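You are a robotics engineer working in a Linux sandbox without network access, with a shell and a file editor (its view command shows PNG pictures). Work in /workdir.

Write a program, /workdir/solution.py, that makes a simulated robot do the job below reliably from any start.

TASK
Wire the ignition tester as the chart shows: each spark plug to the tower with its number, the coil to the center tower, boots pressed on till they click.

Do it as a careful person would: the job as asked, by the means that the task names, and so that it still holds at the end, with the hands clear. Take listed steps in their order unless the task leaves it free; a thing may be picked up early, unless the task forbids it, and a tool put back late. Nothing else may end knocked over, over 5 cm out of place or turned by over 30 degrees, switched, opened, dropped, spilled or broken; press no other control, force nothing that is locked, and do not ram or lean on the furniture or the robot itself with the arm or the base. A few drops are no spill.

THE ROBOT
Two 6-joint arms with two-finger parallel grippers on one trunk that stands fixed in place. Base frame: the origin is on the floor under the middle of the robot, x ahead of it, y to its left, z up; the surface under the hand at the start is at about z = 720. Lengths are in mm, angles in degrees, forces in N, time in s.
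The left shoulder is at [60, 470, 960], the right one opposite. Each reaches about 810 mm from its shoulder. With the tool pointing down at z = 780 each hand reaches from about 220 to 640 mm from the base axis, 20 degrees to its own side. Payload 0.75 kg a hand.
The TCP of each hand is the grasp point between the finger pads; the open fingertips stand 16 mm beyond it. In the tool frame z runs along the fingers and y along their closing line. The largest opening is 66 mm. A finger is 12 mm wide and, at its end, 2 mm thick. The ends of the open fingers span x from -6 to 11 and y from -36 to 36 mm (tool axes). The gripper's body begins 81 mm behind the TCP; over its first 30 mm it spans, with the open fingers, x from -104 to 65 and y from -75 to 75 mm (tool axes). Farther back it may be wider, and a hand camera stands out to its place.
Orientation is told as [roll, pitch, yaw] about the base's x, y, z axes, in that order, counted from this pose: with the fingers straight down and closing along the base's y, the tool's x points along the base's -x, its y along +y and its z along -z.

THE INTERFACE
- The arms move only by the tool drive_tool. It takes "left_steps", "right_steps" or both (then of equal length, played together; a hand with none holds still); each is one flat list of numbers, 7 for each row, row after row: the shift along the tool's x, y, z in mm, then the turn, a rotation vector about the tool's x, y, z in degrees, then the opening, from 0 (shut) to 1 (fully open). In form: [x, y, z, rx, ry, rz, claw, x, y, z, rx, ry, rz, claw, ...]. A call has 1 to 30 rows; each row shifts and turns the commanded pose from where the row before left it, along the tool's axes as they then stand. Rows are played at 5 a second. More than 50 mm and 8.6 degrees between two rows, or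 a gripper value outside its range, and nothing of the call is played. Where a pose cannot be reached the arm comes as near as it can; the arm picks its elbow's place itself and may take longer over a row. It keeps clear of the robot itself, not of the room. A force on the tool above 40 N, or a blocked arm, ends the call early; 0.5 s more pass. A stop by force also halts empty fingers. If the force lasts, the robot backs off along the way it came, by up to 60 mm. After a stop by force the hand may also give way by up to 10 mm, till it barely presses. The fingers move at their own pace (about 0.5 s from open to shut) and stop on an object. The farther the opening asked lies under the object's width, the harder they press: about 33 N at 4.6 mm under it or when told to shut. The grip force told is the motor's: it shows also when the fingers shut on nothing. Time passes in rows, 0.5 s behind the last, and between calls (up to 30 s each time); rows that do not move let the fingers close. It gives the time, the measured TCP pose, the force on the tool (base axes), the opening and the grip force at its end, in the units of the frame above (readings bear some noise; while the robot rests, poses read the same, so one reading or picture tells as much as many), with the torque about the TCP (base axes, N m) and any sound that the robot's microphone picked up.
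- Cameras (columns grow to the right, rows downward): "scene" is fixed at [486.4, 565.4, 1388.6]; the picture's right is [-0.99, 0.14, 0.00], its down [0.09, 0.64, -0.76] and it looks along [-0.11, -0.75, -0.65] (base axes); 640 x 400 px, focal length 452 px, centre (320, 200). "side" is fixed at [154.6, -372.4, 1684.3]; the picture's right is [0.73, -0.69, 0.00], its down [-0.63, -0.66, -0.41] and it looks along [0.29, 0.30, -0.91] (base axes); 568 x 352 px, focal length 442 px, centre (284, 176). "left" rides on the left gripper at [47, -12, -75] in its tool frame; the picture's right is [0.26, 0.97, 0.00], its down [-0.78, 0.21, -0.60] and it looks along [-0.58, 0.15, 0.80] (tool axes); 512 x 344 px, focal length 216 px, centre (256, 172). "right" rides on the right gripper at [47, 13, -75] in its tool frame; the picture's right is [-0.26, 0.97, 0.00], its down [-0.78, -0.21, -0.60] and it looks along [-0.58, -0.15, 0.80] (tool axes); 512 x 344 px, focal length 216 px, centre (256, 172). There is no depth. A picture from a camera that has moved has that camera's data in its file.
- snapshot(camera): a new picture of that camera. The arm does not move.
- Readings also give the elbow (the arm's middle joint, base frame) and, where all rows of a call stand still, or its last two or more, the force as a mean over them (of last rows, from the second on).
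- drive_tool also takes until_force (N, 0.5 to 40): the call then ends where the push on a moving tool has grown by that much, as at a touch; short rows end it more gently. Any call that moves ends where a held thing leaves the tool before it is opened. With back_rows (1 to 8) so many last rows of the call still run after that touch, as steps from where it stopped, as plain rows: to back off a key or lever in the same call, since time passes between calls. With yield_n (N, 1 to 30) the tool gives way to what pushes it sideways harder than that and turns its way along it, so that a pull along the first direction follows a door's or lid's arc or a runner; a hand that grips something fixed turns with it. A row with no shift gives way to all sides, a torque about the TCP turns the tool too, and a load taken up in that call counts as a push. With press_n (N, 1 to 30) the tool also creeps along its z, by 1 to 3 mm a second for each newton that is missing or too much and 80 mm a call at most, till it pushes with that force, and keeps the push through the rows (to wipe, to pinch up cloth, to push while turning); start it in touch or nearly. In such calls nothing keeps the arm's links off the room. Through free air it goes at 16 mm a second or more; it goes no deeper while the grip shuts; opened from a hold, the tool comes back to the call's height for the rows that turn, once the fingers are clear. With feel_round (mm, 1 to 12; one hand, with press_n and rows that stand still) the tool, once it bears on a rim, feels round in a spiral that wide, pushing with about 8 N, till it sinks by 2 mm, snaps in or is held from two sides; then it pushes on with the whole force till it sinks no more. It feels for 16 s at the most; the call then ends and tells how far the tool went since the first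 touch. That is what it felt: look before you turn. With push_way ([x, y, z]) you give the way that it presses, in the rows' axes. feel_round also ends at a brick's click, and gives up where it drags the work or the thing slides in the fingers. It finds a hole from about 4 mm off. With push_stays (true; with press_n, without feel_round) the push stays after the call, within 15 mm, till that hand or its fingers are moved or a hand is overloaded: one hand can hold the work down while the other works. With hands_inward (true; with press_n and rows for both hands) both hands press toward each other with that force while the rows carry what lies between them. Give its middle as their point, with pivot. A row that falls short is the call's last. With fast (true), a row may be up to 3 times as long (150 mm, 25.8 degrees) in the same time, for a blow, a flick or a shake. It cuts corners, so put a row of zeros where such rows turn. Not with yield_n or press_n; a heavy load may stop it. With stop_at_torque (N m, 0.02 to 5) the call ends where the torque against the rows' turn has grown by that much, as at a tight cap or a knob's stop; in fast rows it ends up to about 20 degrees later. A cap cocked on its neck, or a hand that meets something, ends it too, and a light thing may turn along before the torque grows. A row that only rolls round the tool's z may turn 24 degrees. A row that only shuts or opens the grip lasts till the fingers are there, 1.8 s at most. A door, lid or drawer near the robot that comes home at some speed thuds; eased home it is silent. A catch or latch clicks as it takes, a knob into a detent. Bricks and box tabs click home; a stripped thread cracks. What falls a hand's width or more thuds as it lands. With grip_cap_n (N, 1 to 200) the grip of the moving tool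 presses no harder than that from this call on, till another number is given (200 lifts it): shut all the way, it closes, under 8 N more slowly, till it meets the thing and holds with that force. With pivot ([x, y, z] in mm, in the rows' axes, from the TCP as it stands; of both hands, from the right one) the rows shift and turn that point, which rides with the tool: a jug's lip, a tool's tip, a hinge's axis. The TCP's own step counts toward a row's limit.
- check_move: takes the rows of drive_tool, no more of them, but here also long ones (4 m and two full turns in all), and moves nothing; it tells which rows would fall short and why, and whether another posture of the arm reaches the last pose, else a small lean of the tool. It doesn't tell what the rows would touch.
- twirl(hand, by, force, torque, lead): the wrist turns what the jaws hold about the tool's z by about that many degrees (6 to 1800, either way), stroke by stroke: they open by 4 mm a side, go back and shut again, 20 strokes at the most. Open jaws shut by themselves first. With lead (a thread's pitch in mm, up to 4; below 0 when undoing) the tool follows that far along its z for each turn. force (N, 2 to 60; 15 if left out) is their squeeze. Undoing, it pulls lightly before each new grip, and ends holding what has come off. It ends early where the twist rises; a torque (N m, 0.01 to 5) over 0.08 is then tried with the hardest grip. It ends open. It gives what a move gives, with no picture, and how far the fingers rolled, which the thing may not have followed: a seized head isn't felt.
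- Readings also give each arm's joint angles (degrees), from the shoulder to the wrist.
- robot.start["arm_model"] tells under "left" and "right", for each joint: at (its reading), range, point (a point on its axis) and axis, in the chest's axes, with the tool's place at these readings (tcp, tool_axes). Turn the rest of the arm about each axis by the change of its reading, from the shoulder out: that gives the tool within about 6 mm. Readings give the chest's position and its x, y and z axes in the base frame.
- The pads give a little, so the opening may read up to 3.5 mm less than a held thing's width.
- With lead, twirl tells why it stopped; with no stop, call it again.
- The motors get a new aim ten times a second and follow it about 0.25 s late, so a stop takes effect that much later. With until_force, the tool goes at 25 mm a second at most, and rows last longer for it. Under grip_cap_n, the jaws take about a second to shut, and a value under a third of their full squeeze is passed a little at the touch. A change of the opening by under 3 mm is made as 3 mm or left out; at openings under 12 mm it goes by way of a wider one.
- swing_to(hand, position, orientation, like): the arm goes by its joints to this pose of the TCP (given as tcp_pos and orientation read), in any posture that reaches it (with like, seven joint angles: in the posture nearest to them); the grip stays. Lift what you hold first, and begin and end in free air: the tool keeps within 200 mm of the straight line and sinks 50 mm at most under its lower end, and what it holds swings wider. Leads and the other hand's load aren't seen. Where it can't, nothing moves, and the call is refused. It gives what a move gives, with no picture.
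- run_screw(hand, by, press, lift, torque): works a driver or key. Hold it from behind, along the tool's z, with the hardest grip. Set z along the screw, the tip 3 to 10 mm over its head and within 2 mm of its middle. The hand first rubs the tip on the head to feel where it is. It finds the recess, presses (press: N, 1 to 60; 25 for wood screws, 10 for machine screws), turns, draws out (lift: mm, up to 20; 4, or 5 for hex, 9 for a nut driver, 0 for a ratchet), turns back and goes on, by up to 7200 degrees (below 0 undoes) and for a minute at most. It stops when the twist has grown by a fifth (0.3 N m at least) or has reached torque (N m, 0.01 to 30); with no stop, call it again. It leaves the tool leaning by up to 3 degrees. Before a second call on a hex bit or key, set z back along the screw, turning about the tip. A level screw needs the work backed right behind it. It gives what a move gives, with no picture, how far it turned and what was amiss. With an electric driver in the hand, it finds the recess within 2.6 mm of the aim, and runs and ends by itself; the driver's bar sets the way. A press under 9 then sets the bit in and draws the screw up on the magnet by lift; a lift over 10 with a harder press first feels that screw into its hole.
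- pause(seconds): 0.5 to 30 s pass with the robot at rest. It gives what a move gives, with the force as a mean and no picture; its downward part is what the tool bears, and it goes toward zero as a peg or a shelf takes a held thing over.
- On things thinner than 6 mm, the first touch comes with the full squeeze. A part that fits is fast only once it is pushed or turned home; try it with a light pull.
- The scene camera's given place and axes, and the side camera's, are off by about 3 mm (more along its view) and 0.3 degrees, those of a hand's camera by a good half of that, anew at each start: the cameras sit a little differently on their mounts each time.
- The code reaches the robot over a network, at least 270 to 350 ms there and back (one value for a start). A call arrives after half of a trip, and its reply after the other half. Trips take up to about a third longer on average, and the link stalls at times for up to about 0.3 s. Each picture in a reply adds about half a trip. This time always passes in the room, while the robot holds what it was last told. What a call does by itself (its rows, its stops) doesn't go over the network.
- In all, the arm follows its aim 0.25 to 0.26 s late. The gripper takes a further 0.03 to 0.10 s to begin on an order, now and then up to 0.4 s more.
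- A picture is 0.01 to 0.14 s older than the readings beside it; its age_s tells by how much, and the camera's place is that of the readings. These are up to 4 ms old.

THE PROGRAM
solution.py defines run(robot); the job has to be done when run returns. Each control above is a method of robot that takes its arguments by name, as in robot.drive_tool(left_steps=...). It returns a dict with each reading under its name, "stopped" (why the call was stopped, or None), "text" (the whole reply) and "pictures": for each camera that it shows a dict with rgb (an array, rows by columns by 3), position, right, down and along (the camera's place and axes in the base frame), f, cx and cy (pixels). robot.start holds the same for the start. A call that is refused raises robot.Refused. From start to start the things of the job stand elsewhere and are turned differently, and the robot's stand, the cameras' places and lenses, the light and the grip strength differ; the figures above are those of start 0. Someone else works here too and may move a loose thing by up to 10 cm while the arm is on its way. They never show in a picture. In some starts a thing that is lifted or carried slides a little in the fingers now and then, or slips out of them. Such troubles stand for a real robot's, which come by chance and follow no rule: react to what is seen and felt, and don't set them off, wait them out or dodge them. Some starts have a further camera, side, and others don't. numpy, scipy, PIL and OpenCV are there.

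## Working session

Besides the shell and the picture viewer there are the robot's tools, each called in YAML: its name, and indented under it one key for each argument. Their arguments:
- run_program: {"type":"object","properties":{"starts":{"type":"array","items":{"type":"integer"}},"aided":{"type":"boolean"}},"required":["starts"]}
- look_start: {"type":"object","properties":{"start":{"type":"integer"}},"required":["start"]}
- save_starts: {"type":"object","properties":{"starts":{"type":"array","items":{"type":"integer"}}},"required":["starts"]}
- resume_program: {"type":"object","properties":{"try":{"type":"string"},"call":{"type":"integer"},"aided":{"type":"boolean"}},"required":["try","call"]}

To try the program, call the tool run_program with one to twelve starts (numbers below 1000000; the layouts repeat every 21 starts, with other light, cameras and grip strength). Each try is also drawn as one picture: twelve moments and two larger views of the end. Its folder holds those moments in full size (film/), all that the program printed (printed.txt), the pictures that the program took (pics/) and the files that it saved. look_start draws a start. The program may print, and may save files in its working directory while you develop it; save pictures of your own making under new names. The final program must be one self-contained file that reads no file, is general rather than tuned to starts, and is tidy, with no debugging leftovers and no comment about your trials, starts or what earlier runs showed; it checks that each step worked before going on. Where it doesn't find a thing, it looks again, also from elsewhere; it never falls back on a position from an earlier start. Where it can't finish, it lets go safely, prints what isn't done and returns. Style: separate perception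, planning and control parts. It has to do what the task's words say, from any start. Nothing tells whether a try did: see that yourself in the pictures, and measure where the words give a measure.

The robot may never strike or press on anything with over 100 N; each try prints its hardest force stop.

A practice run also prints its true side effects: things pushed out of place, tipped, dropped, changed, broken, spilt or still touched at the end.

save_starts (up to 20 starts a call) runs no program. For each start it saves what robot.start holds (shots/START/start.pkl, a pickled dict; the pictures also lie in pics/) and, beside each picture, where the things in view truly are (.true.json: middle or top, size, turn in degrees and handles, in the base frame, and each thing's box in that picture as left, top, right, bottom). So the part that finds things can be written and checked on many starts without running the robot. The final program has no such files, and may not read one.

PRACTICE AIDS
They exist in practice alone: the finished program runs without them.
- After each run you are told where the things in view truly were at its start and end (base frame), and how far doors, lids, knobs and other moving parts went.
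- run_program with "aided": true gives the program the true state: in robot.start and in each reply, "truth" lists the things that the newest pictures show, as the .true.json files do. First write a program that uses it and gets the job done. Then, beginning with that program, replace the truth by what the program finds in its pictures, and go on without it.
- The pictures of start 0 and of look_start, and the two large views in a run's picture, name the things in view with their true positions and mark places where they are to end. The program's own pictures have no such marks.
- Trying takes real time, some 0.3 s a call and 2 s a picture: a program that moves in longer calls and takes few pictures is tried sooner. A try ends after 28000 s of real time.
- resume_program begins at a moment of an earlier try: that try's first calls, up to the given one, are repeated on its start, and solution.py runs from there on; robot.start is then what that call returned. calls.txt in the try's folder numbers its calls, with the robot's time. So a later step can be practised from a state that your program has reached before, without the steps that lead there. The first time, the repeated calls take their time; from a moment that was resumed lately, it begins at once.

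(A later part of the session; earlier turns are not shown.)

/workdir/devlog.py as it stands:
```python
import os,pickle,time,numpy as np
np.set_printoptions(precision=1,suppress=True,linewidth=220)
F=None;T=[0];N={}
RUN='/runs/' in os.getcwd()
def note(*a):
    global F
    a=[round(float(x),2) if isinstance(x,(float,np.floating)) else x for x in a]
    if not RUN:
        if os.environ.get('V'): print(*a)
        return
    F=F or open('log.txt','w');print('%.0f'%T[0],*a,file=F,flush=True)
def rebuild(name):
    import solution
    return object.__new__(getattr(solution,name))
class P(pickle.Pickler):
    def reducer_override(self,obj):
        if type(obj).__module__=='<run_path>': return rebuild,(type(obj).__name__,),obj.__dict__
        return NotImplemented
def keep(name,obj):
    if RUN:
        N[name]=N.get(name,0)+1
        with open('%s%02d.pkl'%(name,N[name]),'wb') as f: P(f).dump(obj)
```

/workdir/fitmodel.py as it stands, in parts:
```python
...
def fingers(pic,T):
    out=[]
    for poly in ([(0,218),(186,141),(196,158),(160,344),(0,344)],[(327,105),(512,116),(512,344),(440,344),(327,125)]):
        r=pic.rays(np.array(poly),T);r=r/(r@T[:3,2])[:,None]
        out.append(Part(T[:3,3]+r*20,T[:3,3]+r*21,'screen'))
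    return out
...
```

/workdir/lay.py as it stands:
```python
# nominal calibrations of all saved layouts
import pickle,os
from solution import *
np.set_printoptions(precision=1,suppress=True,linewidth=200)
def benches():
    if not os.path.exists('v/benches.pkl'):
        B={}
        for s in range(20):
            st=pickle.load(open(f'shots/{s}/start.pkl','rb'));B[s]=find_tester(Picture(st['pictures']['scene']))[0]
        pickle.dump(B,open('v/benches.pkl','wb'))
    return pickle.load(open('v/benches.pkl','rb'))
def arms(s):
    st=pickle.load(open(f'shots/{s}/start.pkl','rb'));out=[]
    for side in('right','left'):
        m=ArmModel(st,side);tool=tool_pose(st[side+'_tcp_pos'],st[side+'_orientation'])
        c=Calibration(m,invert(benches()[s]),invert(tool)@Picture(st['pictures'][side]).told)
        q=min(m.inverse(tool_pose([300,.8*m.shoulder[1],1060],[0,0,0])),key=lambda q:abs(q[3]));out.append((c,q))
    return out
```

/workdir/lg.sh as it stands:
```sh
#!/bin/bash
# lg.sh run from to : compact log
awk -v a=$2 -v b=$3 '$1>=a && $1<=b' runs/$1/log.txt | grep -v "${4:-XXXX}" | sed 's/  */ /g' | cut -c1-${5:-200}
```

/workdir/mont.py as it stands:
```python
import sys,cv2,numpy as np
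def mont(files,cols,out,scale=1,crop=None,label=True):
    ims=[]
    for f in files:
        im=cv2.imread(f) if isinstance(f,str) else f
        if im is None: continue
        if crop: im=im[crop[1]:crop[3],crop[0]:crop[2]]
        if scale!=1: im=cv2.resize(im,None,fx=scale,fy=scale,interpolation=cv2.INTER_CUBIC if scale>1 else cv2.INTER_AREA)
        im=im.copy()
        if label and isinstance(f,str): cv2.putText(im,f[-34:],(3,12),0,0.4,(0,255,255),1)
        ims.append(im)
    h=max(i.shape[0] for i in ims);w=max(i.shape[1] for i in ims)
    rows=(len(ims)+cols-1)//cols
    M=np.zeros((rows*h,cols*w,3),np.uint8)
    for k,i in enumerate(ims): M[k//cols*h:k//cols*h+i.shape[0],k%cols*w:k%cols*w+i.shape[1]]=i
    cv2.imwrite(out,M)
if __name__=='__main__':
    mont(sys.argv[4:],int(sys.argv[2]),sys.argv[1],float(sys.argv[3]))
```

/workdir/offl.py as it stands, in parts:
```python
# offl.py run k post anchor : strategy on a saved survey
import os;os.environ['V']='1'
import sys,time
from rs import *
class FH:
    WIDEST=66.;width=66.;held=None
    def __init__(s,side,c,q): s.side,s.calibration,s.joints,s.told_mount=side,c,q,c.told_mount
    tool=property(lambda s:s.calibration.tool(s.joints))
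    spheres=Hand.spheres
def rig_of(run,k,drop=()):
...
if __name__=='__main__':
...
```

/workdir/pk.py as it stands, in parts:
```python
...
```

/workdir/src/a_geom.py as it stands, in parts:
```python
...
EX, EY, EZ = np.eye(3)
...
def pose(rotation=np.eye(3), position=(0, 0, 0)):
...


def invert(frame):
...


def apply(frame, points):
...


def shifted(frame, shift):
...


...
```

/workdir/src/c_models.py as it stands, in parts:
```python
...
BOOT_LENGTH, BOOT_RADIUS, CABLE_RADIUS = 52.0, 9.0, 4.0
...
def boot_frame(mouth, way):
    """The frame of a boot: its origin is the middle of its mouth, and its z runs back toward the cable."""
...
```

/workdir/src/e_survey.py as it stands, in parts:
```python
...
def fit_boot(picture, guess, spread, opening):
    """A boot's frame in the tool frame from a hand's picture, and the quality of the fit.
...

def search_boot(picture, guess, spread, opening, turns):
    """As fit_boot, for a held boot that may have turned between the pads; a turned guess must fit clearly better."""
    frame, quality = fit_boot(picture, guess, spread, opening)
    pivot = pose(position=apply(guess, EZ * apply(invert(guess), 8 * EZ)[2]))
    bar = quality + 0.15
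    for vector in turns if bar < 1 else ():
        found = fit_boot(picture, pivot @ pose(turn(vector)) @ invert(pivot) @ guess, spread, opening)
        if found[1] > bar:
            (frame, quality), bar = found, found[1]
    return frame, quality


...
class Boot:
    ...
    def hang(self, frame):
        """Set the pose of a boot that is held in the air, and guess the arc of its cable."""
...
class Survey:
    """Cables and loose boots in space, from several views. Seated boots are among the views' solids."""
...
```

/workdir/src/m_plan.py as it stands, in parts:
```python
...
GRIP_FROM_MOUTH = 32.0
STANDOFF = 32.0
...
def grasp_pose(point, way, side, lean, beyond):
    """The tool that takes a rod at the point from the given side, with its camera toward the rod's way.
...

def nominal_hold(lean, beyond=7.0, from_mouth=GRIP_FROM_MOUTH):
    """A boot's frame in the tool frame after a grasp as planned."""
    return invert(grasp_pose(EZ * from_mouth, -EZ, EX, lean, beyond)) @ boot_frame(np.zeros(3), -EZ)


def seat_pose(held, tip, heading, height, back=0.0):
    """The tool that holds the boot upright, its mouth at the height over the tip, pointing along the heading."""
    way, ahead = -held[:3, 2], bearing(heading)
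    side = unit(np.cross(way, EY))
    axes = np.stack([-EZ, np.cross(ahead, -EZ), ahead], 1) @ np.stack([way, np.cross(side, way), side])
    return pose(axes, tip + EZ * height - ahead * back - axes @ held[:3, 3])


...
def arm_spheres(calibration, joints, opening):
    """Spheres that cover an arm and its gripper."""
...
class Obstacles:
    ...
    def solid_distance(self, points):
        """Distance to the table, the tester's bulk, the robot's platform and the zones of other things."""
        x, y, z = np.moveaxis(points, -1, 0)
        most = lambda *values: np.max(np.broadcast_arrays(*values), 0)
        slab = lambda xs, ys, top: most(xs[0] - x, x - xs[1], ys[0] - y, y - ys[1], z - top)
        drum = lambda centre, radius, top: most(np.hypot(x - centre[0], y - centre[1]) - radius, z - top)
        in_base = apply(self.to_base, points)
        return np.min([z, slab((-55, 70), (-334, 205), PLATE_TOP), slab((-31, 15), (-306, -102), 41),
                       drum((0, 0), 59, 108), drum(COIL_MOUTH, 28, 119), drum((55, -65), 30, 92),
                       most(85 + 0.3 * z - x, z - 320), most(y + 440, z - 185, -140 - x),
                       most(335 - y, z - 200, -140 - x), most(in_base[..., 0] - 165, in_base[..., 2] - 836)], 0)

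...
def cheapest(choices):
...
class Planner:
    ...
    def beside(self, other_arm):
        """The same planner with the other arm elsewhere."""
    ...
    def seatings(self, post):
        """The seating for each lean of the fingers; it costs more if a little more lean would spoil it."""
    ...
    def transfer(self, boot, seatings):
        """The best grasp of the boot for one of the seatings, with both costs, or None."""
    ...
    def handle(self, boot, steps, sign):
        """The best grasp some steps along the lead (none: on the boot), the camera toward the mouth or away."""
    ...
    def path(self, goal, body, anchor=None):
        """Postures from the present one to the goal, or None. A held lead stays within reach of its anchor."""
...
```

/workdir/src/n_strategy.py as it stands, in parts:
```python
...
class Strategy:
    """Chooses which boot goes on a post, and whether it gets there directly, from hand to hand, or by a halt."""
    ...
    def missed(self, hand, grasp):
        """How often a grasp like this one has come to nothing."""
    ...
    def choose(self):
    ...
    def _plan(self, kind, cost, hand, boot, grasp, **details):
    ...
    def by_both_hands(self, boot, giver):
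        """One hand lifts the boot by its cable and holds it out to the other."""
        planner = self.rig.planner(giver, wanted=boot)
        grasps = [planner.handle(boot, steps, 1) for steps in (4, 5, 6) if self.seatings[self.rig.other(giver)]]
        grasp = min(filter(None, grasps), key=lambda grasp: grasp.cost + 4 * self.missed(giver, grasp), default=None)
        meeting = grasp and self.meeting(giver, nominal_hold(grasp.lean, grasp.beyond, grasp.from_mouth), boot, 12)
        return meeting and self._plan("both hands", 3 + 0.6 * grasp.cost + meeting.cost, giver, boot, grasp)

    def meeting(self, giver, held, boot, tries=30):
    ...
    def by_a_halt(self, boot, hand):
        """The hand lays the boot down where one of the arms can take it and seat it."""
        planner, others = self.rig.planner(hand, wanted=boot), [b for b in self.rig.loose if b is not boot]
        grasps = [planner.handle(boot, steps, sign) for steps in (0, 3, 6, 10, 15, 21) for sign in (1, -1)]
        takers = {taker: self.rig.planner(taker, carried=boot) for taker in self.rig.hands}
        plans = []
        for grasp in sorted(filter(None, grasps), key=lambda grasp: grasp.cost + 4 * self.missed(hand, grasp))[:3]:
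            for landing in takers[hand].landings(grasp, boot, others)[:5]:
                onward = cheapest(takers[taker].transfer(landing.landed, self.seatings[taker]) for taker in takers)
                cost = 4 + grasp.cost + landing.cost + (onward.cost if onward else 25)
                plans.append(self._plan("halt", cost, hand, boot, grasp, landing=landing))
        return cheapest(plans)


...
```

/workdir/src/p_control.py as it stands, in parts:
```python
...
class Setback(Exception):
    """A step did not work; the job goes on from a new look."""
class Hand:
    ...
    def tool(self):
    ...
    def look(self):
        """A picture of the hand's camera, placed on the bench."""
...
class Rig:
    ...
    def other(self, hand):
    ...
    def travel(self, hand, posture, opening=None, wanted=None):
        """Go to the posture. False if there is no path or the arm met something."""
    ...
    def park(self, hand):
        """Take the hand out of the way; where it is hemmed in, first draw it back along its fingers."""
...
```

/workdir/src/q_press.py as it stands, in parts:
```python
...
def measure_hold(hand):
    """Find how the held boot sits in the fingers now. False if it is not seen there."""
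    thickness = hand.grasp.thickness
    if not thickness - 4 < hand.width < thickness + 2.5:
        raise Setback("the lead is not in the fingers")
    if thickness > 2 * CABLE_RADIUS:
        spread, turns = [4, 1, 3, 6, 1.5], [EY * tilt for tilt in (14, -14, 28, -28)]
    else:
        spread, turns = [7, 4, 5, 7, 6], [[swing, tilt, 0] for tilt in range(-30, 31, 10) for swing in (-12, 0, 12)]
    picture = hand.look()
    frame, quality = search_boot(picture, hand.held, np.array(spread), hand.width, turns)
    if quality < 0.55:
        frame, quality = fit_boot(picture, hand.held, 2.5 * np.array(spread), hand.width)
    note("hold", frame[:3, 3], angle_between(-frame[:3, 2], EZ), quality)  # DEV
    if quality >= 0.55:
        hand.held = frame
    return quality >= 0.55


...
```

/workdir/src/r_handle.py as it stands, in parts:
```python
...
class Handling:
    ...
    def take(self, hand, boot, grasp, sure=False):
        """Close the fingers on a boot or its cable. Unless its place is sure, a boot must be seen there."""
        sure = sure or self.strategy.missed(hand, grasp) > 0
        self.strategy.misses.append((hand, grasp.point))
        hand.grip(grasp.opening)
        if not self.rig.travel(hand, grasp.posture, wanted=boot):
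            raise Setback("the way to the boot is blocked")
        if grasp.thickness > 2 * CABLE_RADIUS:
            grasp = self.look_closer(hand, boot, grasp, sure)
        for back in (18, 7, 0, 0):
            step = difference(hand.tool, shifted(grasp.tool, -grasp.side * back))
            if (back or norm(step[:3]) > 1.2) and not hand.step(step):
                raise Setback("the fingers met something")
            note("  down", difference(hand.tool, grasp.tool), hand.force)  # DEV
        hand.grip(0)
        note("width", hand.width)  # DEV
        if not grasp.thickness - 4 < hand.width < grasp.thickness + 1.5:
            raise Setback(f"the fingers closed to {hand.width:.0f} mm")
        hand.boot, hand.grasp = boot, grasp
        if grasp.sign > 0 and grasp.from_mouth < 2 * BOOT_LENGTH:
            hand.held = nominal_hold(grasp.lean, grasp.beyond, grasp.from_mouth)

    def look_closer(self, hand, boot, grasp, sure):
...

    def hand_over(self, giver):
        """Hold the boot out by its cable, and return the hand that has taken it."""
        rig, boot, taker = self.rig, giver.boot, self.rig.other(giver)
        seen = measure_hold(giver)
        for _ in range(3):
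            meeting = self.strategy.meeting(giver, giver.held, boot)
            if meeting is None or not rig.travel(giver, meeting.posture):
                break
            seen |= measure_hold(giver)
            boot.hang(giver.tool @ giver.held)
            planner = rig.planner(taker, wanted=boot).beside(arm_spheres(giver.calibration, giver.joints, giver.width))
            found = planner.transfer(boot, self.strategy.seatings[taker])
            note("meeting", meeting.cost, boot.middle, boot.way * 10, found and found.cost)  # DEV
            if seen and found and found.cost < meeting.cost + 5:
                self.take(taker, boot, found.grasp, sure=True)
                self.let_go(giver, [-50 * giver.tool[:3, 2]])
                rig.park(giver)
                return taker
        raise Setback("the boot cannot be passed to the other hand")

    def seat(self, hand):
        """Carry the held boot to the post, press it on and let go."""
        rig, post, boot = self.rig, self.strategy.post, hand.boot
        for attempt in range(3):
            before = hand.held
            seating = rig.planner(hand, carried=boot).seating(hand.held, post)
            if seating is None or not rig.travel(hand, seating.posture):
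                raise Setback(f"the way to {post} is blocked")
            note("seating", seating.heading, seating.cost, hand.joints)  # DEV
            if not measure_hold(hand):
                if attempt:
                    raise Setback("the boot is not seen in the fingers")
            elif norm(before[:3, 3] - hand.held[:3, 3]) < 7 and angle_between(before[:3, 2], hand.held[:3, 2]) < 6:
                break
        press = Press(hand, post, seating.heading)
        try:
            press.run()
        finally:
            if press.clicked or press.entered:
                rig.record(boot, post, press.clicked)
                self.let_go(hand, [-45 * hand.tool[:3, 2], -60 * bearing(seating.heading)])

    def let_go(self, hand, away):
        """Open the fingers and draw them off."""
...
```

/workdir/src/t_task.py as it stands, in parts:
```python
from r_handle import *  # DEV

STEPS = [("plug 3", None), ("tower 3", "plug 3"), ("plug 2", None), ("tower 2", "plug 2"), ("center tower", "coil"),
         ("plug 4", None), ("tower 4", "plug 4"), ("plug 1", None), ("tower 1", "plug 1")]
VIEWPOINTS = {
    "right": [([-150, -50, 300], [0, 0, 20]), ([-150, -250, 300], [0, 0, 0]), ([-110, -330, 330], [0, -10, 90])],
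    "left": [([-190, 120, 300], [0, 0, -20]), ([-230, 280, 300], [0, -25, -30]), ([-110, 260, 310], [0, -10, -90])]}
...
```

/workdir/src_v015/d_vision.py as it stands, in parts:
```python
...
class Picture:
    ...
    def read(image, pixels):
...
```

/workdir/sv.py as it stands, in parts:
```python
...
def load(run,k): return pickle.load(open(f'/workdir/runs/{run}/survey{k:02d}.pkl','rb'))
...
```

View /workdir/v/m.png

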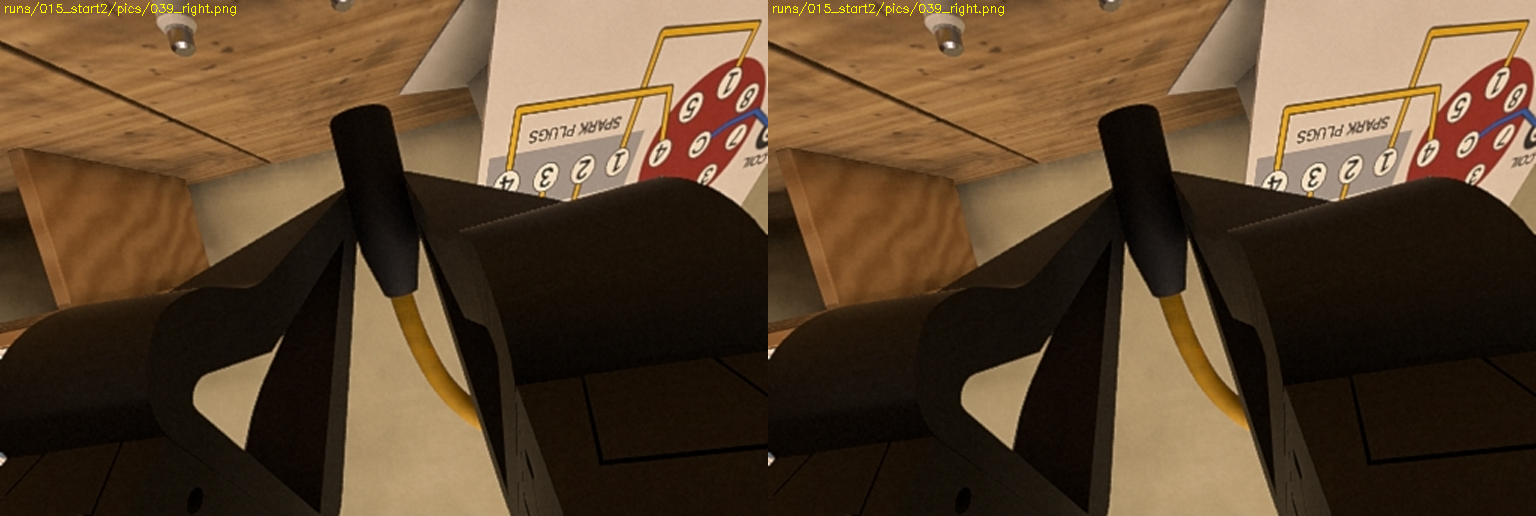

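```bash
cd /workdir && export OMP_NUM_THREADS=1 OPENBLAS_NUM_THREADS=1 && python - <<'EOF'
import re
def sub(f,a,b):
    s=open(f).read();assert s.count(a)==1,(f,a,s.count(a));open(f,'w').write(s.replace(a,b))
sub('src/e_survey.py','''def search_boot(picture, guess, spread, opening, turns):
    """As fit_boot, for a held boot that may have turned between the pads; a turned guess must fit clearly better."""
    frame, quality = fit_boot(picture, guess, spread, opening)
    pivot = pose(position=apply(guess, EZ * apply(invert(guess), 8 * EZ)[2]))
''','''def search_boot(picture, guess, spread, opening, from_mouth, turns):
    """As fit_boot, for a boot that may have turned about a point of its axis; a turned guess must fit clearly better."""
    frame, quality = fit_boot(picture, guess, spread, opening)
    pivot = pose(position=apply(guess, EZ * from_mouth))
''')
sub('src/m_plan.py','''def nominal_hold(lean, beyond=7.0, from_mouth=GRIP_FROM_MOUTH):
    """A boot's frame in the tool frame after a grasp as planned."""
    return invert(grasp_pose(EZ * from_mouth, -EZ, EX, lean, beyond)) @ boot_frame(np.zeros(3), -EZ)
''','''def nominal_hold(lean, beyond=7.0, from_mouth=GRIP_FROM_MOUTH, sign=1):
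    """A boot's frame in the tool frame after a grasp as planned, with the camera toward the mouth or (-1) away."""
    return invert(grasp_pose(EZ * from_mouth, -sign * EZ, EX, lean, beyond)) @ boot_frame(np.zeros(3), -EZ)
''')
sub('src/m_plan.py','''                       most(335 - y, z - 200, -140 - x), most(in_base[..., 0] - 165, in_base[..., 2] - 836)], 0)''',
'''                       most(400 - y, z - 35, -140 - x), most(505 - y, z - 230, -140 - x),
                       most(in_base[..., 0] - 165, in_base[..., 2] - 836)], 0)''')
sub('src/n_strategy.py','''        grasps = [planner.handle(boot, steps, 1) for steps in (4, 5, 6) if self.seatings[self.rig.other(giver)]]
        grasp = min(filter(None, grasps), key=lambda grasp: grasp.cost + 4 * self.missed(giver, grasp), default=None)
        meeting = grasp and self.meeting(giver, nominal_hold(grasp.lean, grasp.beyond, grasp.from_mouth), boot, 12)
        return meeting and self._plan("both hands", 3 + 0.6 * grasp.cost + meeting.cost, giver, boot, grasp)
''','''        plans = []
        for sign in (1, -1) if self.seatings[self.rig.other(giver)] else ():
            grasps = filter(None, (planner.handle(boot, steps, sign) for steps in (4, 5, 6)))
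            grasp = min(grasps, key=lambda grasp: grasp.cost + 4 * self.missed(giver, grasp), default=None)
            meeting = grasp and self.meeting(giver, hold_of(grasp), boot, 12)
            plans += [meeting and self._plan("both hands", 3 + 0.6 * grasp.cost + meeting.cost, giver, boot, grasp)]
        return cheapest(plans)
''')
sub('src/m_plan.py','''def seat_pose(''','''def hold_of(grasp):
    return nominal_hold(grasp.lean, grasp.beyond, grasp.from_mouth, grasp.sign)


def seat_pose(''')
sub('src/q_press.py','''    thickness = hand.grasp.thickness
    if not thickness - 4 < hand.width < thickness + 2.5:
        raise Setback("the lead is not in the fingers")
    if thickness > 2 * CABLE_RADIUS:
        spread, turns = [4, 1, 3, 6, 1.5], [EY * tilt for tilt in (14, -14, 28, -28)]
    else:
        spread, turns = [7, 4, 5, 7, 6], [[swing, tilt, 0] for tilt in range(-30, 31, 10) for swing in (-12, 0, 12)]
    picture = hand.look()
    frame, quality = search_boot(picture, hand.held, np.array(spread), hand.width, turns)
    if quality < 0.55:
        frame, quality = fit_boot(picture, hand.held, 2.5 * np.array(spread), hand.width)
''','''    if not -4 < hand.width - 2 * BOOT_RADIUS < 2.5:
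        raise Setback("the boot is not in the fingers")
    picture, spread = hand.look(), np.array([4, 1, 3, 6, 1.5])
    gripped, turns = apply(invert(hand.held), 8 * EZ)[2], np.outer([14, -14, 28, -28], EY)
    frame, quality = search_boot(picture, hand.held, spread, hand.width, gripped, turns)
    if quality < 0.55:
        frame, quality = fit_boot(picture, hand.held, 2.5 * spread, hand.width)
''')
sub('src/r_handle.py','''        if grasp.sign > 0 and grasp.from_mouth < 2 * BOOT_LENGTH:
            hand.held = nominal_hold(grasp.lean, grasp.beyond, grasp.from_mouth)
''','''        hand.held = hold_of(grasp) if grasp.from_mouth < 2 * BOOT_LENGTH else None
''')
s=open('src/r_handle.py').read()
a=s.index('    def hand_over');b=s.index('    def seat(')
s=s[:a]+'''    def hand_over(self, giver):
        """Hold the boot out by its cable, and return the hand that has taken it."""
        rig, boot, taker = self.rig, giver.boot, self.rig.other(giver)

        def plan_taking():
            boot.hang(giver.tool @ giver.held)
            planner = rig.planner(taker, wanted=boot).beside(arm_spheres(giver.calibration, giver.joints, giver.width))
            return planner.transfer(boot, self.strategy.seatings[taker])

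        for _ in range(3):
            meeting = self.strategy.meeting(giver, giver.held, boot)
            if meeting is None or not rig.travel(giver, meeting.posture) or giver.width < 2:
                break
            taking = plan_taking()
            note("meeting", meeting.cost, boot.middle, boot.way * 10, taking and taking.cost)  # DEV
            taking = taking and self.sight_offer(giver, taking.grasp) and plan_taking()
            if taking and taking.cost < meeting.cost + 5:
                self.take(taker, boot, taking.grasp, sure=True)
                self.let_go(giver, [-50 * giver.tool[:3, 2]])
                rig.park(giver)
                return taker
            rig.park(taker)
        raise Setback("the boot cannot be passed to the other hand")

    def sight_offer(self, giver, grasp):
        """The taker looks, from farther off than for its grasp, how the boot hangs from the giver's fingers."""
        taker = self.rig.other(giver)
        posture = taker.calibration.posture(shifted(grasp.tool, -grasp.side * (STANDOFF + 20)), grasp.posture)
        if not self.rig.travel(taker, grasp.posture if posture is None else posture, grasp.opening, giver.boot):
            return False
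        picture, to_taker = taker.look(), invert(taker.tool) @ giver.tool
        across = invert(taker.tool)[:3, :3] @ grasp.side
        turns = [across * swing + EY * tilt for swing in (0, -10, 10, -20, 20) for tilt in (0, -15, 15)]
        frame, quality = search_boot(picture, to_taker @ giver.held, np.array([6, 5, 5, 7, 7]), taker.width,
                                     giver.grasp.from_mouth, turns[1:])
        note("offer", quality, (invert(giver.held) @ invert(to_taker) @ frame)[:3, 2:].T)  # DEV
        if quality > 0.5:
            giver.held = invert(to_taker) @ frame
        return quality > 0.5

'''+s[b:]
open('src/r_handle.py','w').write(s)
EOF
python build.py; sed -n '/^class Boot/,/^class Survey/p' src/e_survey.py; python offl.py "015_start15:10:center tower:coil" "015_start15:0:center tower:coil" "015_start2:19:center tower:coil" 2>&1 | sed 's/  */ /g' | cut -c1-200
```

```text
class Boot:
    """A boot: the middle of its mouth, the way that the mouth points, and its post if it is seated.

    A survey adds its cable's path, the boot at the other end, and how sure that pairing is.
    """

    def __init__(self, mouth, way, colour, score=1.0, post=None):
        self.colour, self.score, self.post = colour, score, post
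        self.path, self.mate, self.margin, self.support = np.zeros((0, 3)), None, 0.0, 0.0
        self.place(mouth, way)

    def place(self, mouth, way):
        """Set the pose; a boot that is nearly flat on the table is taken to lie on it."""
        middle = mouth - BOOT_LENGTH / 2 * way
        self.lying = middle[2] < BOOT_RADIUS + 3.5 and abs(way[2]) < 0.16
        if self.lying:
            middle, way = np.r_[middle[:2], BOOT_RADIUS], unit(way * [1, 1, 0])
        self.middle, self.way = middle, way
        self.mouth, self.tail = middle + BOOT_LENGTH / 2 * way, middle - BOOT_LENGTH / 2 * way

    def hang(self, frame):
        """Set the pose of a boot that is held in the air, and guess the arc of its cable."""
        self.place(frame[:3, 3], -frame[:3, 2])
        t = np.linspace(0, 1, len(self.path))[:, None]
        ends = [self.tail, self.tail - 150 * self.way, self.mate.tail - 150 * self.mate.way, self.mate.tail]
        self.path = sum(end * count * t ** k * (1 - t) ** (3 - k) for k, (end, count) in enumerate(zip(ends, (1, 3, 3, 1))))
        self.mate.path = self.path[::-1]

    def stands_on(self, post):
        off = self.mouth - POST_TIPS[post]
        return self.way[2] < -0.9 and norm(off[:2]) < 6 and -30 < off[2] < 0

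    def axis(self, count=7):
        return np.linspace(self.mouth - 5 * self.way, self.tail + 8 * self.way, count)


def sphere_points(count):
    k = np.arange(count) + 0.5
    z, angle = 1 - 2 * k / count, k * np.pi * (3 - np.sqrt(5))
    return np.c_[np.sqrt(1 - z * z) * np.cos(angle), np.sqrt(1 - z * z) * np.sin(angle), z]


class Survey:
== 015_start15:10:center tower:coil
 seatings [1.3 2.3 4.7 9. ] []
 option both hands left [-81. 319. 9.] 8.59 grasp 4.24 60 84.0 -1 22.0 rel 0.45
('both hands', 'left', np.float64(8.6)) 6.0s
== 015_start15:0:center tower:coil
Traceback (most recent call last):
 File "/workdir/offl.py", line 17, in <module>
 r=rig_of(run,int(k),['tower 1','plug 1','tower 4','plug 4'] if anchor=='coil' else [])
 File "/workdir/offl.py", line 11, in rig_of
 S=load(run,k);V,seated=rebuild(S);sv=Survey(V,seated)
 File "/workdir/sv.py", line 5, in load
 def load(run,k): return pickle.load(open(f'/workdir/runs/{run}/survey{k:02d}.pkl','rb'))
 ~~~~^^^^^^^^^^^^^^^^^^^^^^^^^^^^^^^^^^^^^^^^^^^^^^^
FileNotFoundError: [Errno 2] No such file or directory: '/workdir/runs/015_start15/survey00.pkl'
```

```bash
cd /workdir && export OMP_NUM_THREADS=1 OPENBLAS_NUM_THREADS=1 && cat > t32.py <<'EOF'
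from offl import *
from lay import arms
import devlog
S=load('015_start15',1);V,seated=rebuild(S);sv=Survey(V,seated);blue=[b for b in sv.boots if b.colour=='blue'][0]
r=rig_of('015_start15',5)
print([(k,len(b.path)) for k,b in r.seated.items()],len(blue.path))
r.loose=[b for b in r.loose if b.colour=='yellow']+[blue];r.seated['coil']=blue.mate
for s in map(int,sys.argv[1:]):
    r.hands=[FH(n,c,q) for n,(c,q) in zip(('right','left'),arms(s))]
    st=Strategy(r,'center tower','coil');t=time.time();p=st.choose();print(s,p and (p.kind,p.hand.side,round(p.cost,1)),'%.1fs'%(time.time()-t))
EOF
python t32.py 15 16 12 10 19 18 1 14 2>&1 | sed 's/  */ /g' | cut -c1-200
```

```text
[('coil', 48), ('plug 3', 51), ('tower 3', 51), ('plug 2', 51), ('tower 2', 51)] 49
 seatings [1.3 2.3 4.7 9. ] []
 option both hands left [-115. 245. 9.] 7.23 grasp 2.36 60 84.0 -1 22.0 rel 0.21
15 ('both hands', 'left', np.float64(7.2)) 6.0s
 seatings [1.3 2.5 4.9 9.1] []
 option both hands left [-115. 245. 9.] 7.12 grasp 2.26 60 84.0 -1 22.0 rel 0.21
16 ('both hands', 'left', np.float64(7.1)) 7.7s
 seatings [1.3 2.3 4.6 9. ] [ 9. 8.5 10.9]
 option direct left [-115. 245. 9.] 13.89 grasp 2.8 66 32.0 1 32.0 rel 0.21
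 option both hands left [-115. 245. 9.] 6.79 grasp 2.37 85 84.0 1 22.0 rel 0.21
12 ('both hands', 'left', np.float64(6.8)) 10.8s
 seatings [1.3 2.3 4.7 9. ] [8. 6.5 7. 9.9]
 option direct left [-115. 245. 9.] 10.0 grasp 2.83 60 32.0 1 32.0 rel 0.21
10 ('direct', 'left', np.float64(10.0)) 0.8s
 seatings [1.6 2.3 4.7 9. ] [5.5 4.7 5.7 9.5]
 option direct left [-115. 245. 9.] 7.66 grasp 1.76 60 32.0 1 32.0 rel 0.21
19 ('direct', 'left', np.float64(7.7)) 0.8s
 seatings [1.3 2.3 4.7 9. ] [7.6 6.1 6.7 9.9]
 option direct left [-115. 245. 9.] 9.6 grasp 2.67 60 32.0 1 32.0 rel 0.21
18 ('direct', 'left', np.float64(9.6)) 0.8s
 seatings [2.1 3.2 5.2 9.4] [3.7 3.2 5.3 9.5]
 option direct left [-115. 245. 9.] 6.91 grasp 3.47 54 32.0 1 32.0 rel 0.21
1 ('direct', 'left', np.float64(6.9)) 0.8s
 seatings [1.3 2.3 4.6 9. ] [5.9 5.1 5.8 9.4]
 option direct left [-115. 245. 9.] 7.46 grasp 1.47 60 32.0 1 32.0 rel 0.21
14 ('direct', 'left', np.float64(7.5)) 0.8s
```

```bash
cd /workdir && python - <<'EOF'
s=open('src/t_task.py').read()
s=s.replace('''VIEWPOINTS = {
    "right": [([-150, -50''','''if os.path.exists("/workdir/dev_steps.txt"): STEPS = eval(open("/workdir/dev_steps.txt").read())  # DEV
VIEWPOINTS = {
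    "right": [([-150, -50''',1)
s=s.replace('from r_handle import *  # DEV','from r_handle import *  # DEV\nimport os  # DEV',1)
open('src/t_task.py','w').write(s)
EOF
echo '[("center tower","coil")]' > dev_steps.txt; cat build.py | head -30; python build.py; python -c "import solution;print(solution.STEPS)"
```

```text
import glob,re,sys
final='final' in sys.argv
out=[]
for f in sorted(glob.glob('/workdir/src/*.py')):
    ls=[l for l in open(f).read().split('\n') if not (l.endswith('# DEV') and (final or re.match(r'from [a-z]_\w+ import \*',l)))]
    out.append('\n'.join(ls).strip('\n'))
open('/workdir/solution.py','w').write('\n\n\n'.join(out)+'\n')
[('center tower', 'coil')]
```

run_program:
  starts: [15,16,12]

```text
start 15: the program ran to its end; ended at 130 s after 61 calls; force stops 0; side effects: none; picture: runs/016_start15/film.png
truly, at the start (base frame, mm): plug lead middle [363.0, -264.0, 725.0]; lead boot middle [380.0, -41.0, 729.0], turned -5.0 degrees; lead boot middle [343.0, -487.0, 729.0], turned -5.0 degrees; plug lead middle [416.0, -189.0, 725.0]; lead boot middle [428.0, 34.0, 729.0], turned -3.0 degrees; lead boot middle [401.0, -413.0, 729.0], turned -3.0 degrees; plug lead middle [442.0, -268.0, 725.0]; lead boot middle [471.0, -45.0, 729.0], turned -8.0 degrees; lead boot middle [413.0, -490.0, 729.0], turned -8.0 degrees; plug lead middle [487.0, -167.0, 725.0]; lead boot middle [517.0, 55.0, 729.0], turned -7.0 degrees; lead boot middle [459.0, -390.0, 729.0], turned -7.0 degrees; coil lead middle [604.0, 72.0, 816.0]; lead boot middle [588.0, 7.0, 865.0], turned -95.0 degrees; lead boot middle [483.0, 112.0, 729.0], turned -96.0 degrees; dented float middle [580.0, 309.0, 730.0], turned -95.0 degrees
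truly, at the end (base frame, mm): plug lead middle [363.0, -264.0, 725.0]; lead boot middle [380.0, -41.0, 729.0], turned -5.0 degrees; lead boot middle [343.0, -487.0, 729.0], turned -5.0 degrees; plug lead middle [416.0, -189.0, 725.0]; lead boot middle [428.0, 34.0, 729.0], turned -3.0 degrees; lead boot middle [401.0, -413.0, 729.0], turned -3.0 degrees; plug lead middle [442.0, -268.0, 725.0]; lead boot middle [471.0, -45.0, 729.0], turned -8.0 degrees; lead boot middle [413.0, -490.0, 729.0], turned -8.0 degrees; plug lead middle [487.0, -167.0, 725.0]; lead boot middle [517.0, 55.0, 729.0], turned -7.0 degrees; lead boot middle [459.0, -390.0, 729.0], turned -7.0 degrees; coil lead middle [598.0, -56.0, 912.0]; lead boot middle [588.0, 7.0, 865.0], turned -95.0 degrees; lead boot middle [575.0, -142.0, 860.0], turned 127.0 degrees; thumb screw middle [570.0, 431.0, 844.0], turned -95.0 degrees
Done: all nine boots clicked home.

start 16: the program ran to its end; ended at 141 s after 66 calls; force stops 0; side effects: none; picture: runs/016_start16/film.png
truly, at the start (base frame, mm): plug lead middle [378.0, -273.0, 725.0]; lead boot middle [389.0, -49.0, 729.0], turned -3.0 degrees; lead boot middle [365.0, -497.0, 729.0], turned -3.0 degrees; plug lead middle [425.0, -190.0, 725.0]; lead boot middle [429.0, 34.0, 729.0], turned -1.0 degrees; lead boot middle [419.0, -414.0, 729.0], turned -1.0 degrees; plug lead middle [459.0, -263.0, 725.0]; lead boot middle [460.0, -39.0, 729.0], turned 0.0 degrees; lead boot middle [456.0, -487.0, 729.0], turned -1.0 degrees; plug lead middle [483.0, -186.0, 725.0]; lead boot middle [482.0, 38.0, 729.0], turned -1.0 degrees; lead boot middle [493.0, -410.0, 729.0], turned 3.0 degrees; coil lead middle [587.0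, 67.0, 816.0]; lead boot middle [576.0, 2.0, 865.0], turned -91.0 degrees; lead boot middle [465.0, 100.0, 729.0], turned -93.0 degrees
truly, at the end (base frame, mm): plug lead middle [378.0, -273.0, 725.0]; lead boot middle [389.0, -49.0, 729.0], turned -3.0 degrees; lead boot middle [365.0, -497.0, 729.0], turned -3.0 degrees; plug lead middle [425.0, -190.0, 725.0]; lead boot middle [429.0, 34.0, 729.0], turned -1.0 degrees; lead boot middle [419.0, -414.0, 729.0], turned -1.0 degrees; plug lead middle [459.0, -263.0, 725.0]; lead boot middle [460.0, -39.0, 729.0], turned 0.0 degrees; lead boot middle [456.0, -487.0, 729.0], turned -1.0 degrees; plug lead middle [483.0, -186.0, 725.0]; lead boot middle [482.0, 38.0, 729.0], turned -1.0 degrees; lead boot middle [493.0, -410.0, 729.0], turned 3.0 degrees; coil lead middle [591.0, -63.0, 912.0]; lead boot middle [576.0, 2.0, 865.0], turned -91.0 degrees; lead boot middle [573.0, -148.0, 860.0], turned 151.0 degrees; thumb screw middle [530.0, 423.0, 844.0], turned -91.0 degrees
Done: all nine boots clicked home.

start 12: the program ran to its end; ended at 129 s after 64 calls; force stops 0; side effects: none; picture: runs/016_start12/film.png
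truly, at the start (base frame, mm): plug lead middle [344.0, -246.0, 725.0]; lead boot middle [360.0, -23.0, 729.0], turned -4.0 degrees; lead boot middle [325.0, -470.0, 729.0], turned -4.0 degrees; plug lead middle [372.0, -173.0, 725.0]; lead boot middle [394.0, 50.0, 729.0], turned -6.0 degrees; lead boot middle [347.0, -396.0, 729.0], turned -6.0 degrees; plug lead middle [417.0, -215.0, 725.0]; lead boot middle [436.0, 9.0, 729.0], turned -5.0 degrees; lead boot middle [398.0, -438.0, 729.0], turned -5.0 degrees; plug lead middle [454.0, -140.0, 725.0]; lead boot middle [480.0, 83.0, 729.0], turned -6.0 degrees; lead boot middle [430.0, -363.0, 729.0], turned -6.0 degrees; coil lead middle [575.0, 100.0, 816.0]; lead boot middle [558.0, 36.0, 865.0], turned -96.0 degrees; lead boot middle [455.0, 143.0, 729.0], turned -98.0 degrees; dented float middle [556.0, 338.0, 730.0], turned -96.0 degrees
truly, at the end (base frame, mm): plug lead middle [344.0, -246.0, 725.0]; lead boot middle [360.0, -23.0, 729.0], turned -4.0 degrees; lead boot middle [325.0, -470.0, 729.0], turned -4.0 degrees; plug lead middle [372.0, -173.0, 725.0]; lead boot middle [394.0, 50.0, 729.0], turned -6.0 degrees; lead boot middle [347.0, -396.0, 729.0], turned -6.0 degrees; plug lead middle [417.0, -215.0, 725.0]; lead boot middle [436.0, 9.0, 729.0], turned -5.0 degrees; lead boot middle [398.0, -438.0, 729.0], turned -5.0 degrees; plug lead middle [454.0, -140.0, 725.0]; lead boot middle [480.0, 83.0, 729.0], turned -6.0 degrees; lead boot middle [430.0, -363.0, 729.0], turned -6.0 degrees; coil lead middle [568.0, -34.0, 915.0]; lead boot middle [558.0, 36.0, 865.0], turned -96.0 degrees; lead boot middle [541.0, -113.0, 860.0], turned 127.0 degrees; thumb screw middle [549.0, 459.0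, 844.0], turned -96.0 degrees
Done: all nine boots clicked home.
```

```bash
cd /workdir && rm dev_steps.txt; ./lg.sh 016_start15 28 130 "  boot\|look" 170; for s in 16 12; do ./lg.sh 016_start$s 28 150 "  boot\|look\|  al\|down\|path\|  pr" 170; done
```

```text
28 seatings [1.3 2.3 4.7 9. ] []
28 option both hands left [-115. 245. 9.] 7.23 grasp 2.38 60 84.0 -1 22.0 rel 0.2
28 plan center tower left [-115. 245. 9.] both hands 7.23 [-56.6 244.6 4. ]
40 path 0 0.0 True [21, -19, 110, 1, 89, 21] [43, 51, 72, -31, 35, -122]
48 down [ -0.3 2.1 -21.1 0.6 0.2 0.3] [-5.4 4. 5.1]
49 down [ 1. -0.9 -6.2 -0.2 -0.1 0.1] [-10.7 7.6 5.2]
50 down [-0.1 0.1 -0.3 0.1 0.1 -0. ] [-10.7 8.5 6.1]
50 down [-0.1 0.1 -0.3 0.1 0.1 -0. ] [-10.7 8.5 6.1]
52 width 5.9
53 path 2 0.0 True [43, 50, 72, -30, 36, -123] [42, 28, 82, -10, 27, -145] [42, 29, 91, -39, -47, -112] [47, 57, 85, -26, -88, -128]
69 meeting 2.2 [-183.4 82.2 174.1] [-4.6 -1.1 -8.8] 1.38
69 path 0 0.0 True [21, -19, 110, 1, 89, 21] [52, 16, 99, 3, 40, 24]
72 offer 0.62 [[-0.1 0.1 1. ]
75 path 0 0.0 True [52, 16, 100, 3, 40, 24] [41, 20, 103, 51, 35, -36]
78 closer 0.68 [-0.4 2.9 -0.7] 1.3
79 down [ 9.2 14.8 -4.9 0.2 0.1 -0.5] [-6.1 -8.2 2.1]
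81 down [ 2. 3.7 -2.9 -0.3 0.1 -0. ] [-6.7 -7.8 2.6]
82 down [ 0.1 -1.6 -1.2 -0.3 0.2 0.1] [-5.8 -7.2 1.6]
83 down [ 0.5 1.1 2.1 0.5 -0.2 -0.1] [-8.8 -7.2 1.9]
85 width 17.0
88 path 64 0.0 True [43, 56, 94, -28, -96, -130] [37, 48, 101, -31, -88, -121] [23, -8, 98, -3, 69, -8] [21, -19, 110, 0, 89, 21]
97 path 2 0.0 True [42, 25, 96, 51, 34, -33] [43, 19, 95, 43, 39, -24] [29, 18, 98, 53, 32, -66] [22, 32, 84, 56, 34, -78]
100 seating 67.96 1.12 [ 22.5 31.7 84.9 55.9 34.5 -78.4]
100 hold [16.9 -0.2 25.2] 47.18 0.95
102 al [-0.1 1.3 23.4] [ 0.1 0.2 -0.1] [-11.1 -4.5 2.1]
104 al [ 0.9 1.1 14.7] [ 0. 0.3 -0.1] [0.4 0. 3.2]
104 hold [16.8 -0.3 25.1] 47.36 0.93
105 al [0.2 0.1 9. ] [-0.1 -0. 0.1] [ 0.8 -0.1 4.2]
107 al [ 0.3 -0.1 6.1] [-0.2 -0. 0.3] [1. 0.2 5.1]
108 al [-0. -0.2 2.4] [-0.1 -0.3 0.2] [-2.8 -1.5 4.2]
111 pr [ 0.4 0.9 -4.7] [-0.2 -0.1 -0. ] [-4.3 -2.4 8. ] [ 0.2 -0.3 0. ]
113 pr [ 0. -0.3 -11.8] [-0.5 -0.1 -0.1] [-0.1 0.9 5.8] [-2.3 -1.6 -3. ]
114 pr [ 0.1 -0.4 -13.5] [ 0.5 0.1 -0.1] [3.6 1.4 6.8] [-2.4 -1.2 -3. ]
115 pr [ 0.2 -0.1 -14.6] [0.6 0.1 0.1] [-0.3 0.3 7.1] [-0.5 -0.4 -3. ]
117 pr [ 0.3 -0.4 -15.4] [ 0.5 0.3 -0.1] [-3.1 -2. 11.9] [-0.8 -0.2 -6.5]
118 ! ['heard: snap']
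118 pr [ -0.2 -0.8 -21.4] [ 0.4 -0.1 0.2] [ 0.6 0.6 14.6] [ -2.5 -1.3 -10. ]
120 pr [ 0. -0.8 -21.5] [ 0.6 -0.1 -0.1] [ 5. 1.4 15. ] [ -2.3 -1. -11. ]
126 path 0 0.0 True [14, 26, 103, 69, 35, -99] [21, -19, 110, 0, 89, 21]
29 seatings [1.4 2.5 4.9 9.1] []
29 option both hands left [-112. 245. 9.] 7.51 grasp 2.3 60 84.0 -1 22.0 rel 0.43
29 plan center tower left [-112. 245. 9.] both hands 7.51 [-54.3 243.6 4. ]
53 width 6.2
69 meeting 2.34 [-187. 77.8 174.2] [-4.7 -1. -8.8] 1.48
72 offer 0.61 [[ -0.1 0.2 1. ]
78 closer 0.26 [ 2. -1.6 -1.4] 0.56
84 width 16.1
100 seating 69.65 0.7 [ 21.6 32.7 82.4 53.3 41.5 -80.2]
100 hold [27.6 0.5 17.4] 50.23 0.89
102 seating 81.7 1.03 [ 20. 39.1 72.3 54.3 54.2 -86.9]
102 hold [27.4 0.6 17.6] 50.03 0.77
106 hold [27.1 0.6 17.8] 49.78 0.8
129 ! ['heard: snap']
31 seatings [1.3 2.3 4.7 9. ] [ 9.1 8.6 10.9]
31 option direct left [-115. 245. 9.] 14.02 grasp 2.71 66 32.0 1 32.0 rel 0.39
31 option both hands left [-115. 245. 9.] 6.73 grasp 1.89 85 84.0 1 22.0 rel 0.39
31 plan center tower left [-115. 245. 9.] both hands 6.73 [-57.1 244. 9. ]
59 width 5.4
70 meeting 2.08 [-146.7 142.9 206. ] [-8.5 3.9 -3.5] 1.69
75 offer 0.95 [[-0. 0.1 1. ]
79 closer 0.92 [ 0.2 -0. 0.2] 1.67
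84 width 16.7
96 seating 109.29 0.96 [ 21.4 47.3 56.6 52. 72.5 -97.5]
96 hold [18.3 0.1 26.8] 45.8 0.84
99 hold [18.1 0. 27.1] 45.1 0.84
117 ! ['heard: snap']
```

View /workdir/runs/016_start15/film.png

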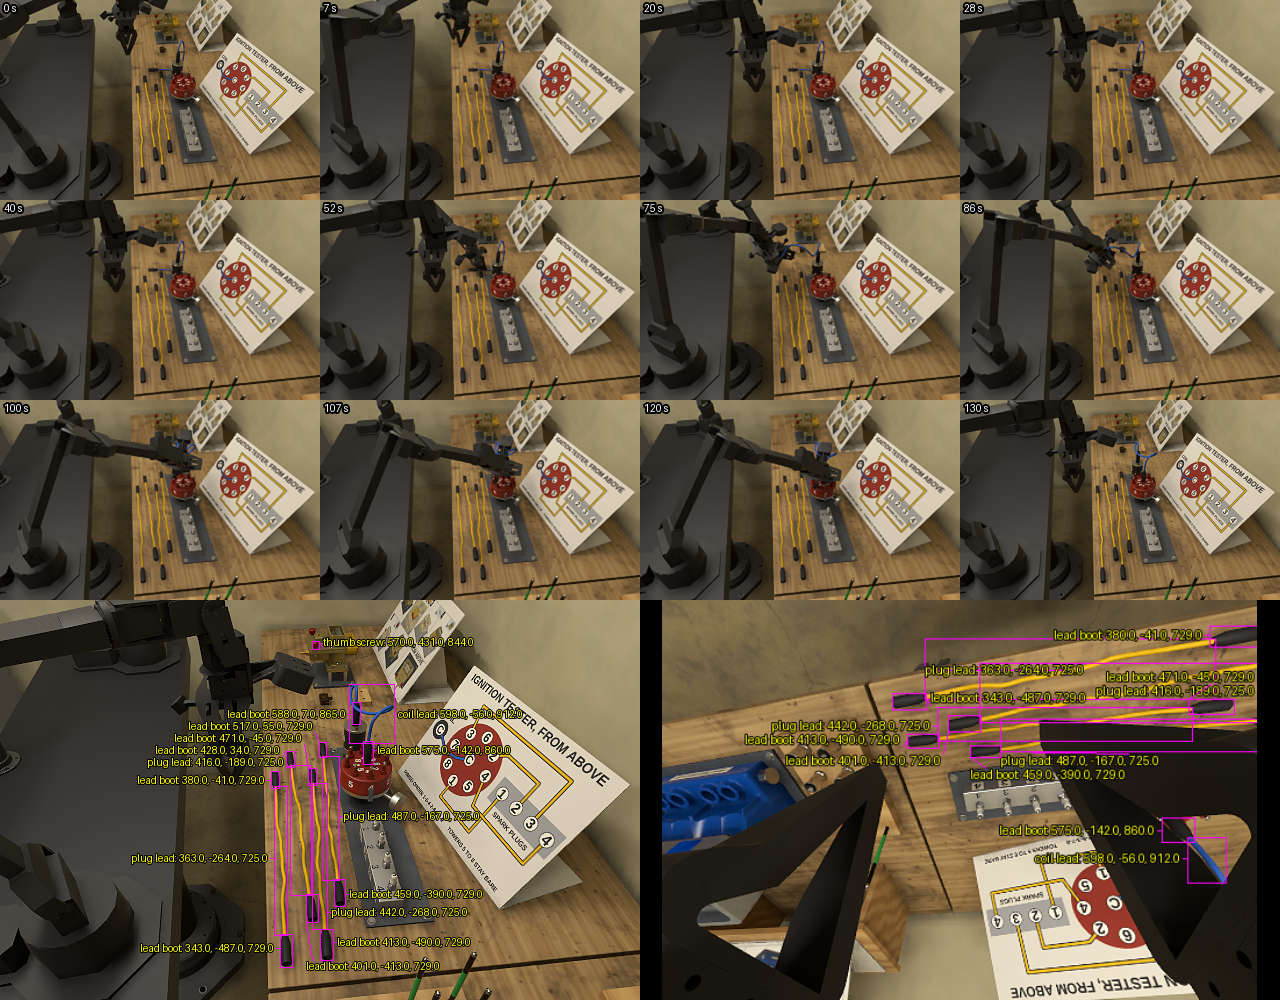

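```bash
cd /workdir && python pk.py 3 1.0 016_start15:72,78 016_start16:72,78 016_start12:75,79 >/dev/null; ./lg.sh 016_start16 106 141 "  boot\|look\|down\|path" 170; grep -A1 offer runs/016*/log.txt | grep -v offer | cut -c1-100
```

```text
106 al [ 0.5 0.2 11.6] [-0.3 0.1 0.3] [ 2.2 -0.1 4.1]
106 hold [27.1 0.6 17.8] 49.78 0.8
108 al [-1.3 -0.1 6.3] [ 0.1 -0.2 0.2] [-10.4 -5. 2.3]
109 al [-1.7 0.9 3.9] [ 0. -0.2 -0.3] [-14.9 -5.2 0.7]
111 al [-1.7 1.1 1.9] [ 0.1 -0.4 -0.2] [-15.2 -6.1 2.4]
112 al [ 2.4 -0.3 1.9] [-0. 0.3 0.5] [11.4 4.8 -1. ]
113 al [ 1.2 -0.8 0.5] [0. 0.2 0.3] [14. 5.6 -4. ]
117 pr [ 0. 0.5 -5.6] [-0.1 0.5 -0.3] [-3. -2. 3.7] [-0.5 -0. 0. ]
118 pr [ 0.3 0.3 -7.5] [-0.1 0.2 -0.2] [3.5 0.2 4.2] [-2.9 -1. 0. ]
120 pr [ 0.5 0.4 -10.1] [0.1 0.3 0.2] [-10.1 -2.9 4.5] [-1.7 -0.9 0. ]
122 pr [ 0.5 0.3 -11.3] [ 0. 0.1 -0. ] [-4.2 -3.1 6.8] [-7.6 -2.5 0. ]
123 pr [ -0.1 -0.7 -16.3] [ 0. 0.3 -0.3] [6.8 1.1 7.9] [-10.3 -4.1 -3.5]
124 pr [ 0.2 -0.9 -16.9] [ 0.3 0.2 -0.7] [3. 0.9 9. ] [-7. -3.5 -3.5]
126 pr [ 0.3 -0.5 -18.3] [ 0.3 0.2 -0.7] [ 2.2 -0.1 14.3] [-5.7 -3. -7. ]
127 pr [ 0.3 -0.7 -19.5] [ 0.1 -0. -0.4] [-0.3 -1. 18.8] [ -4.8 -3. -10.5]
129 ! ['heard: snap']
129 pr [ 0.6 -0.4 -23.3] [ 0. -0.2 -0.2] [ 5.8 2. 20.8] [ -5.4 -3.5 -14. ]
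runs/016_start12/log.txt- [ 3.7 -3.2  3.8]]
--
runs/016_start15/log.txt- [ 3.4 -9.4 -0.1]]
--
runs/016_start16/log.txt- [  8.2 -16.   -1.6]]
```

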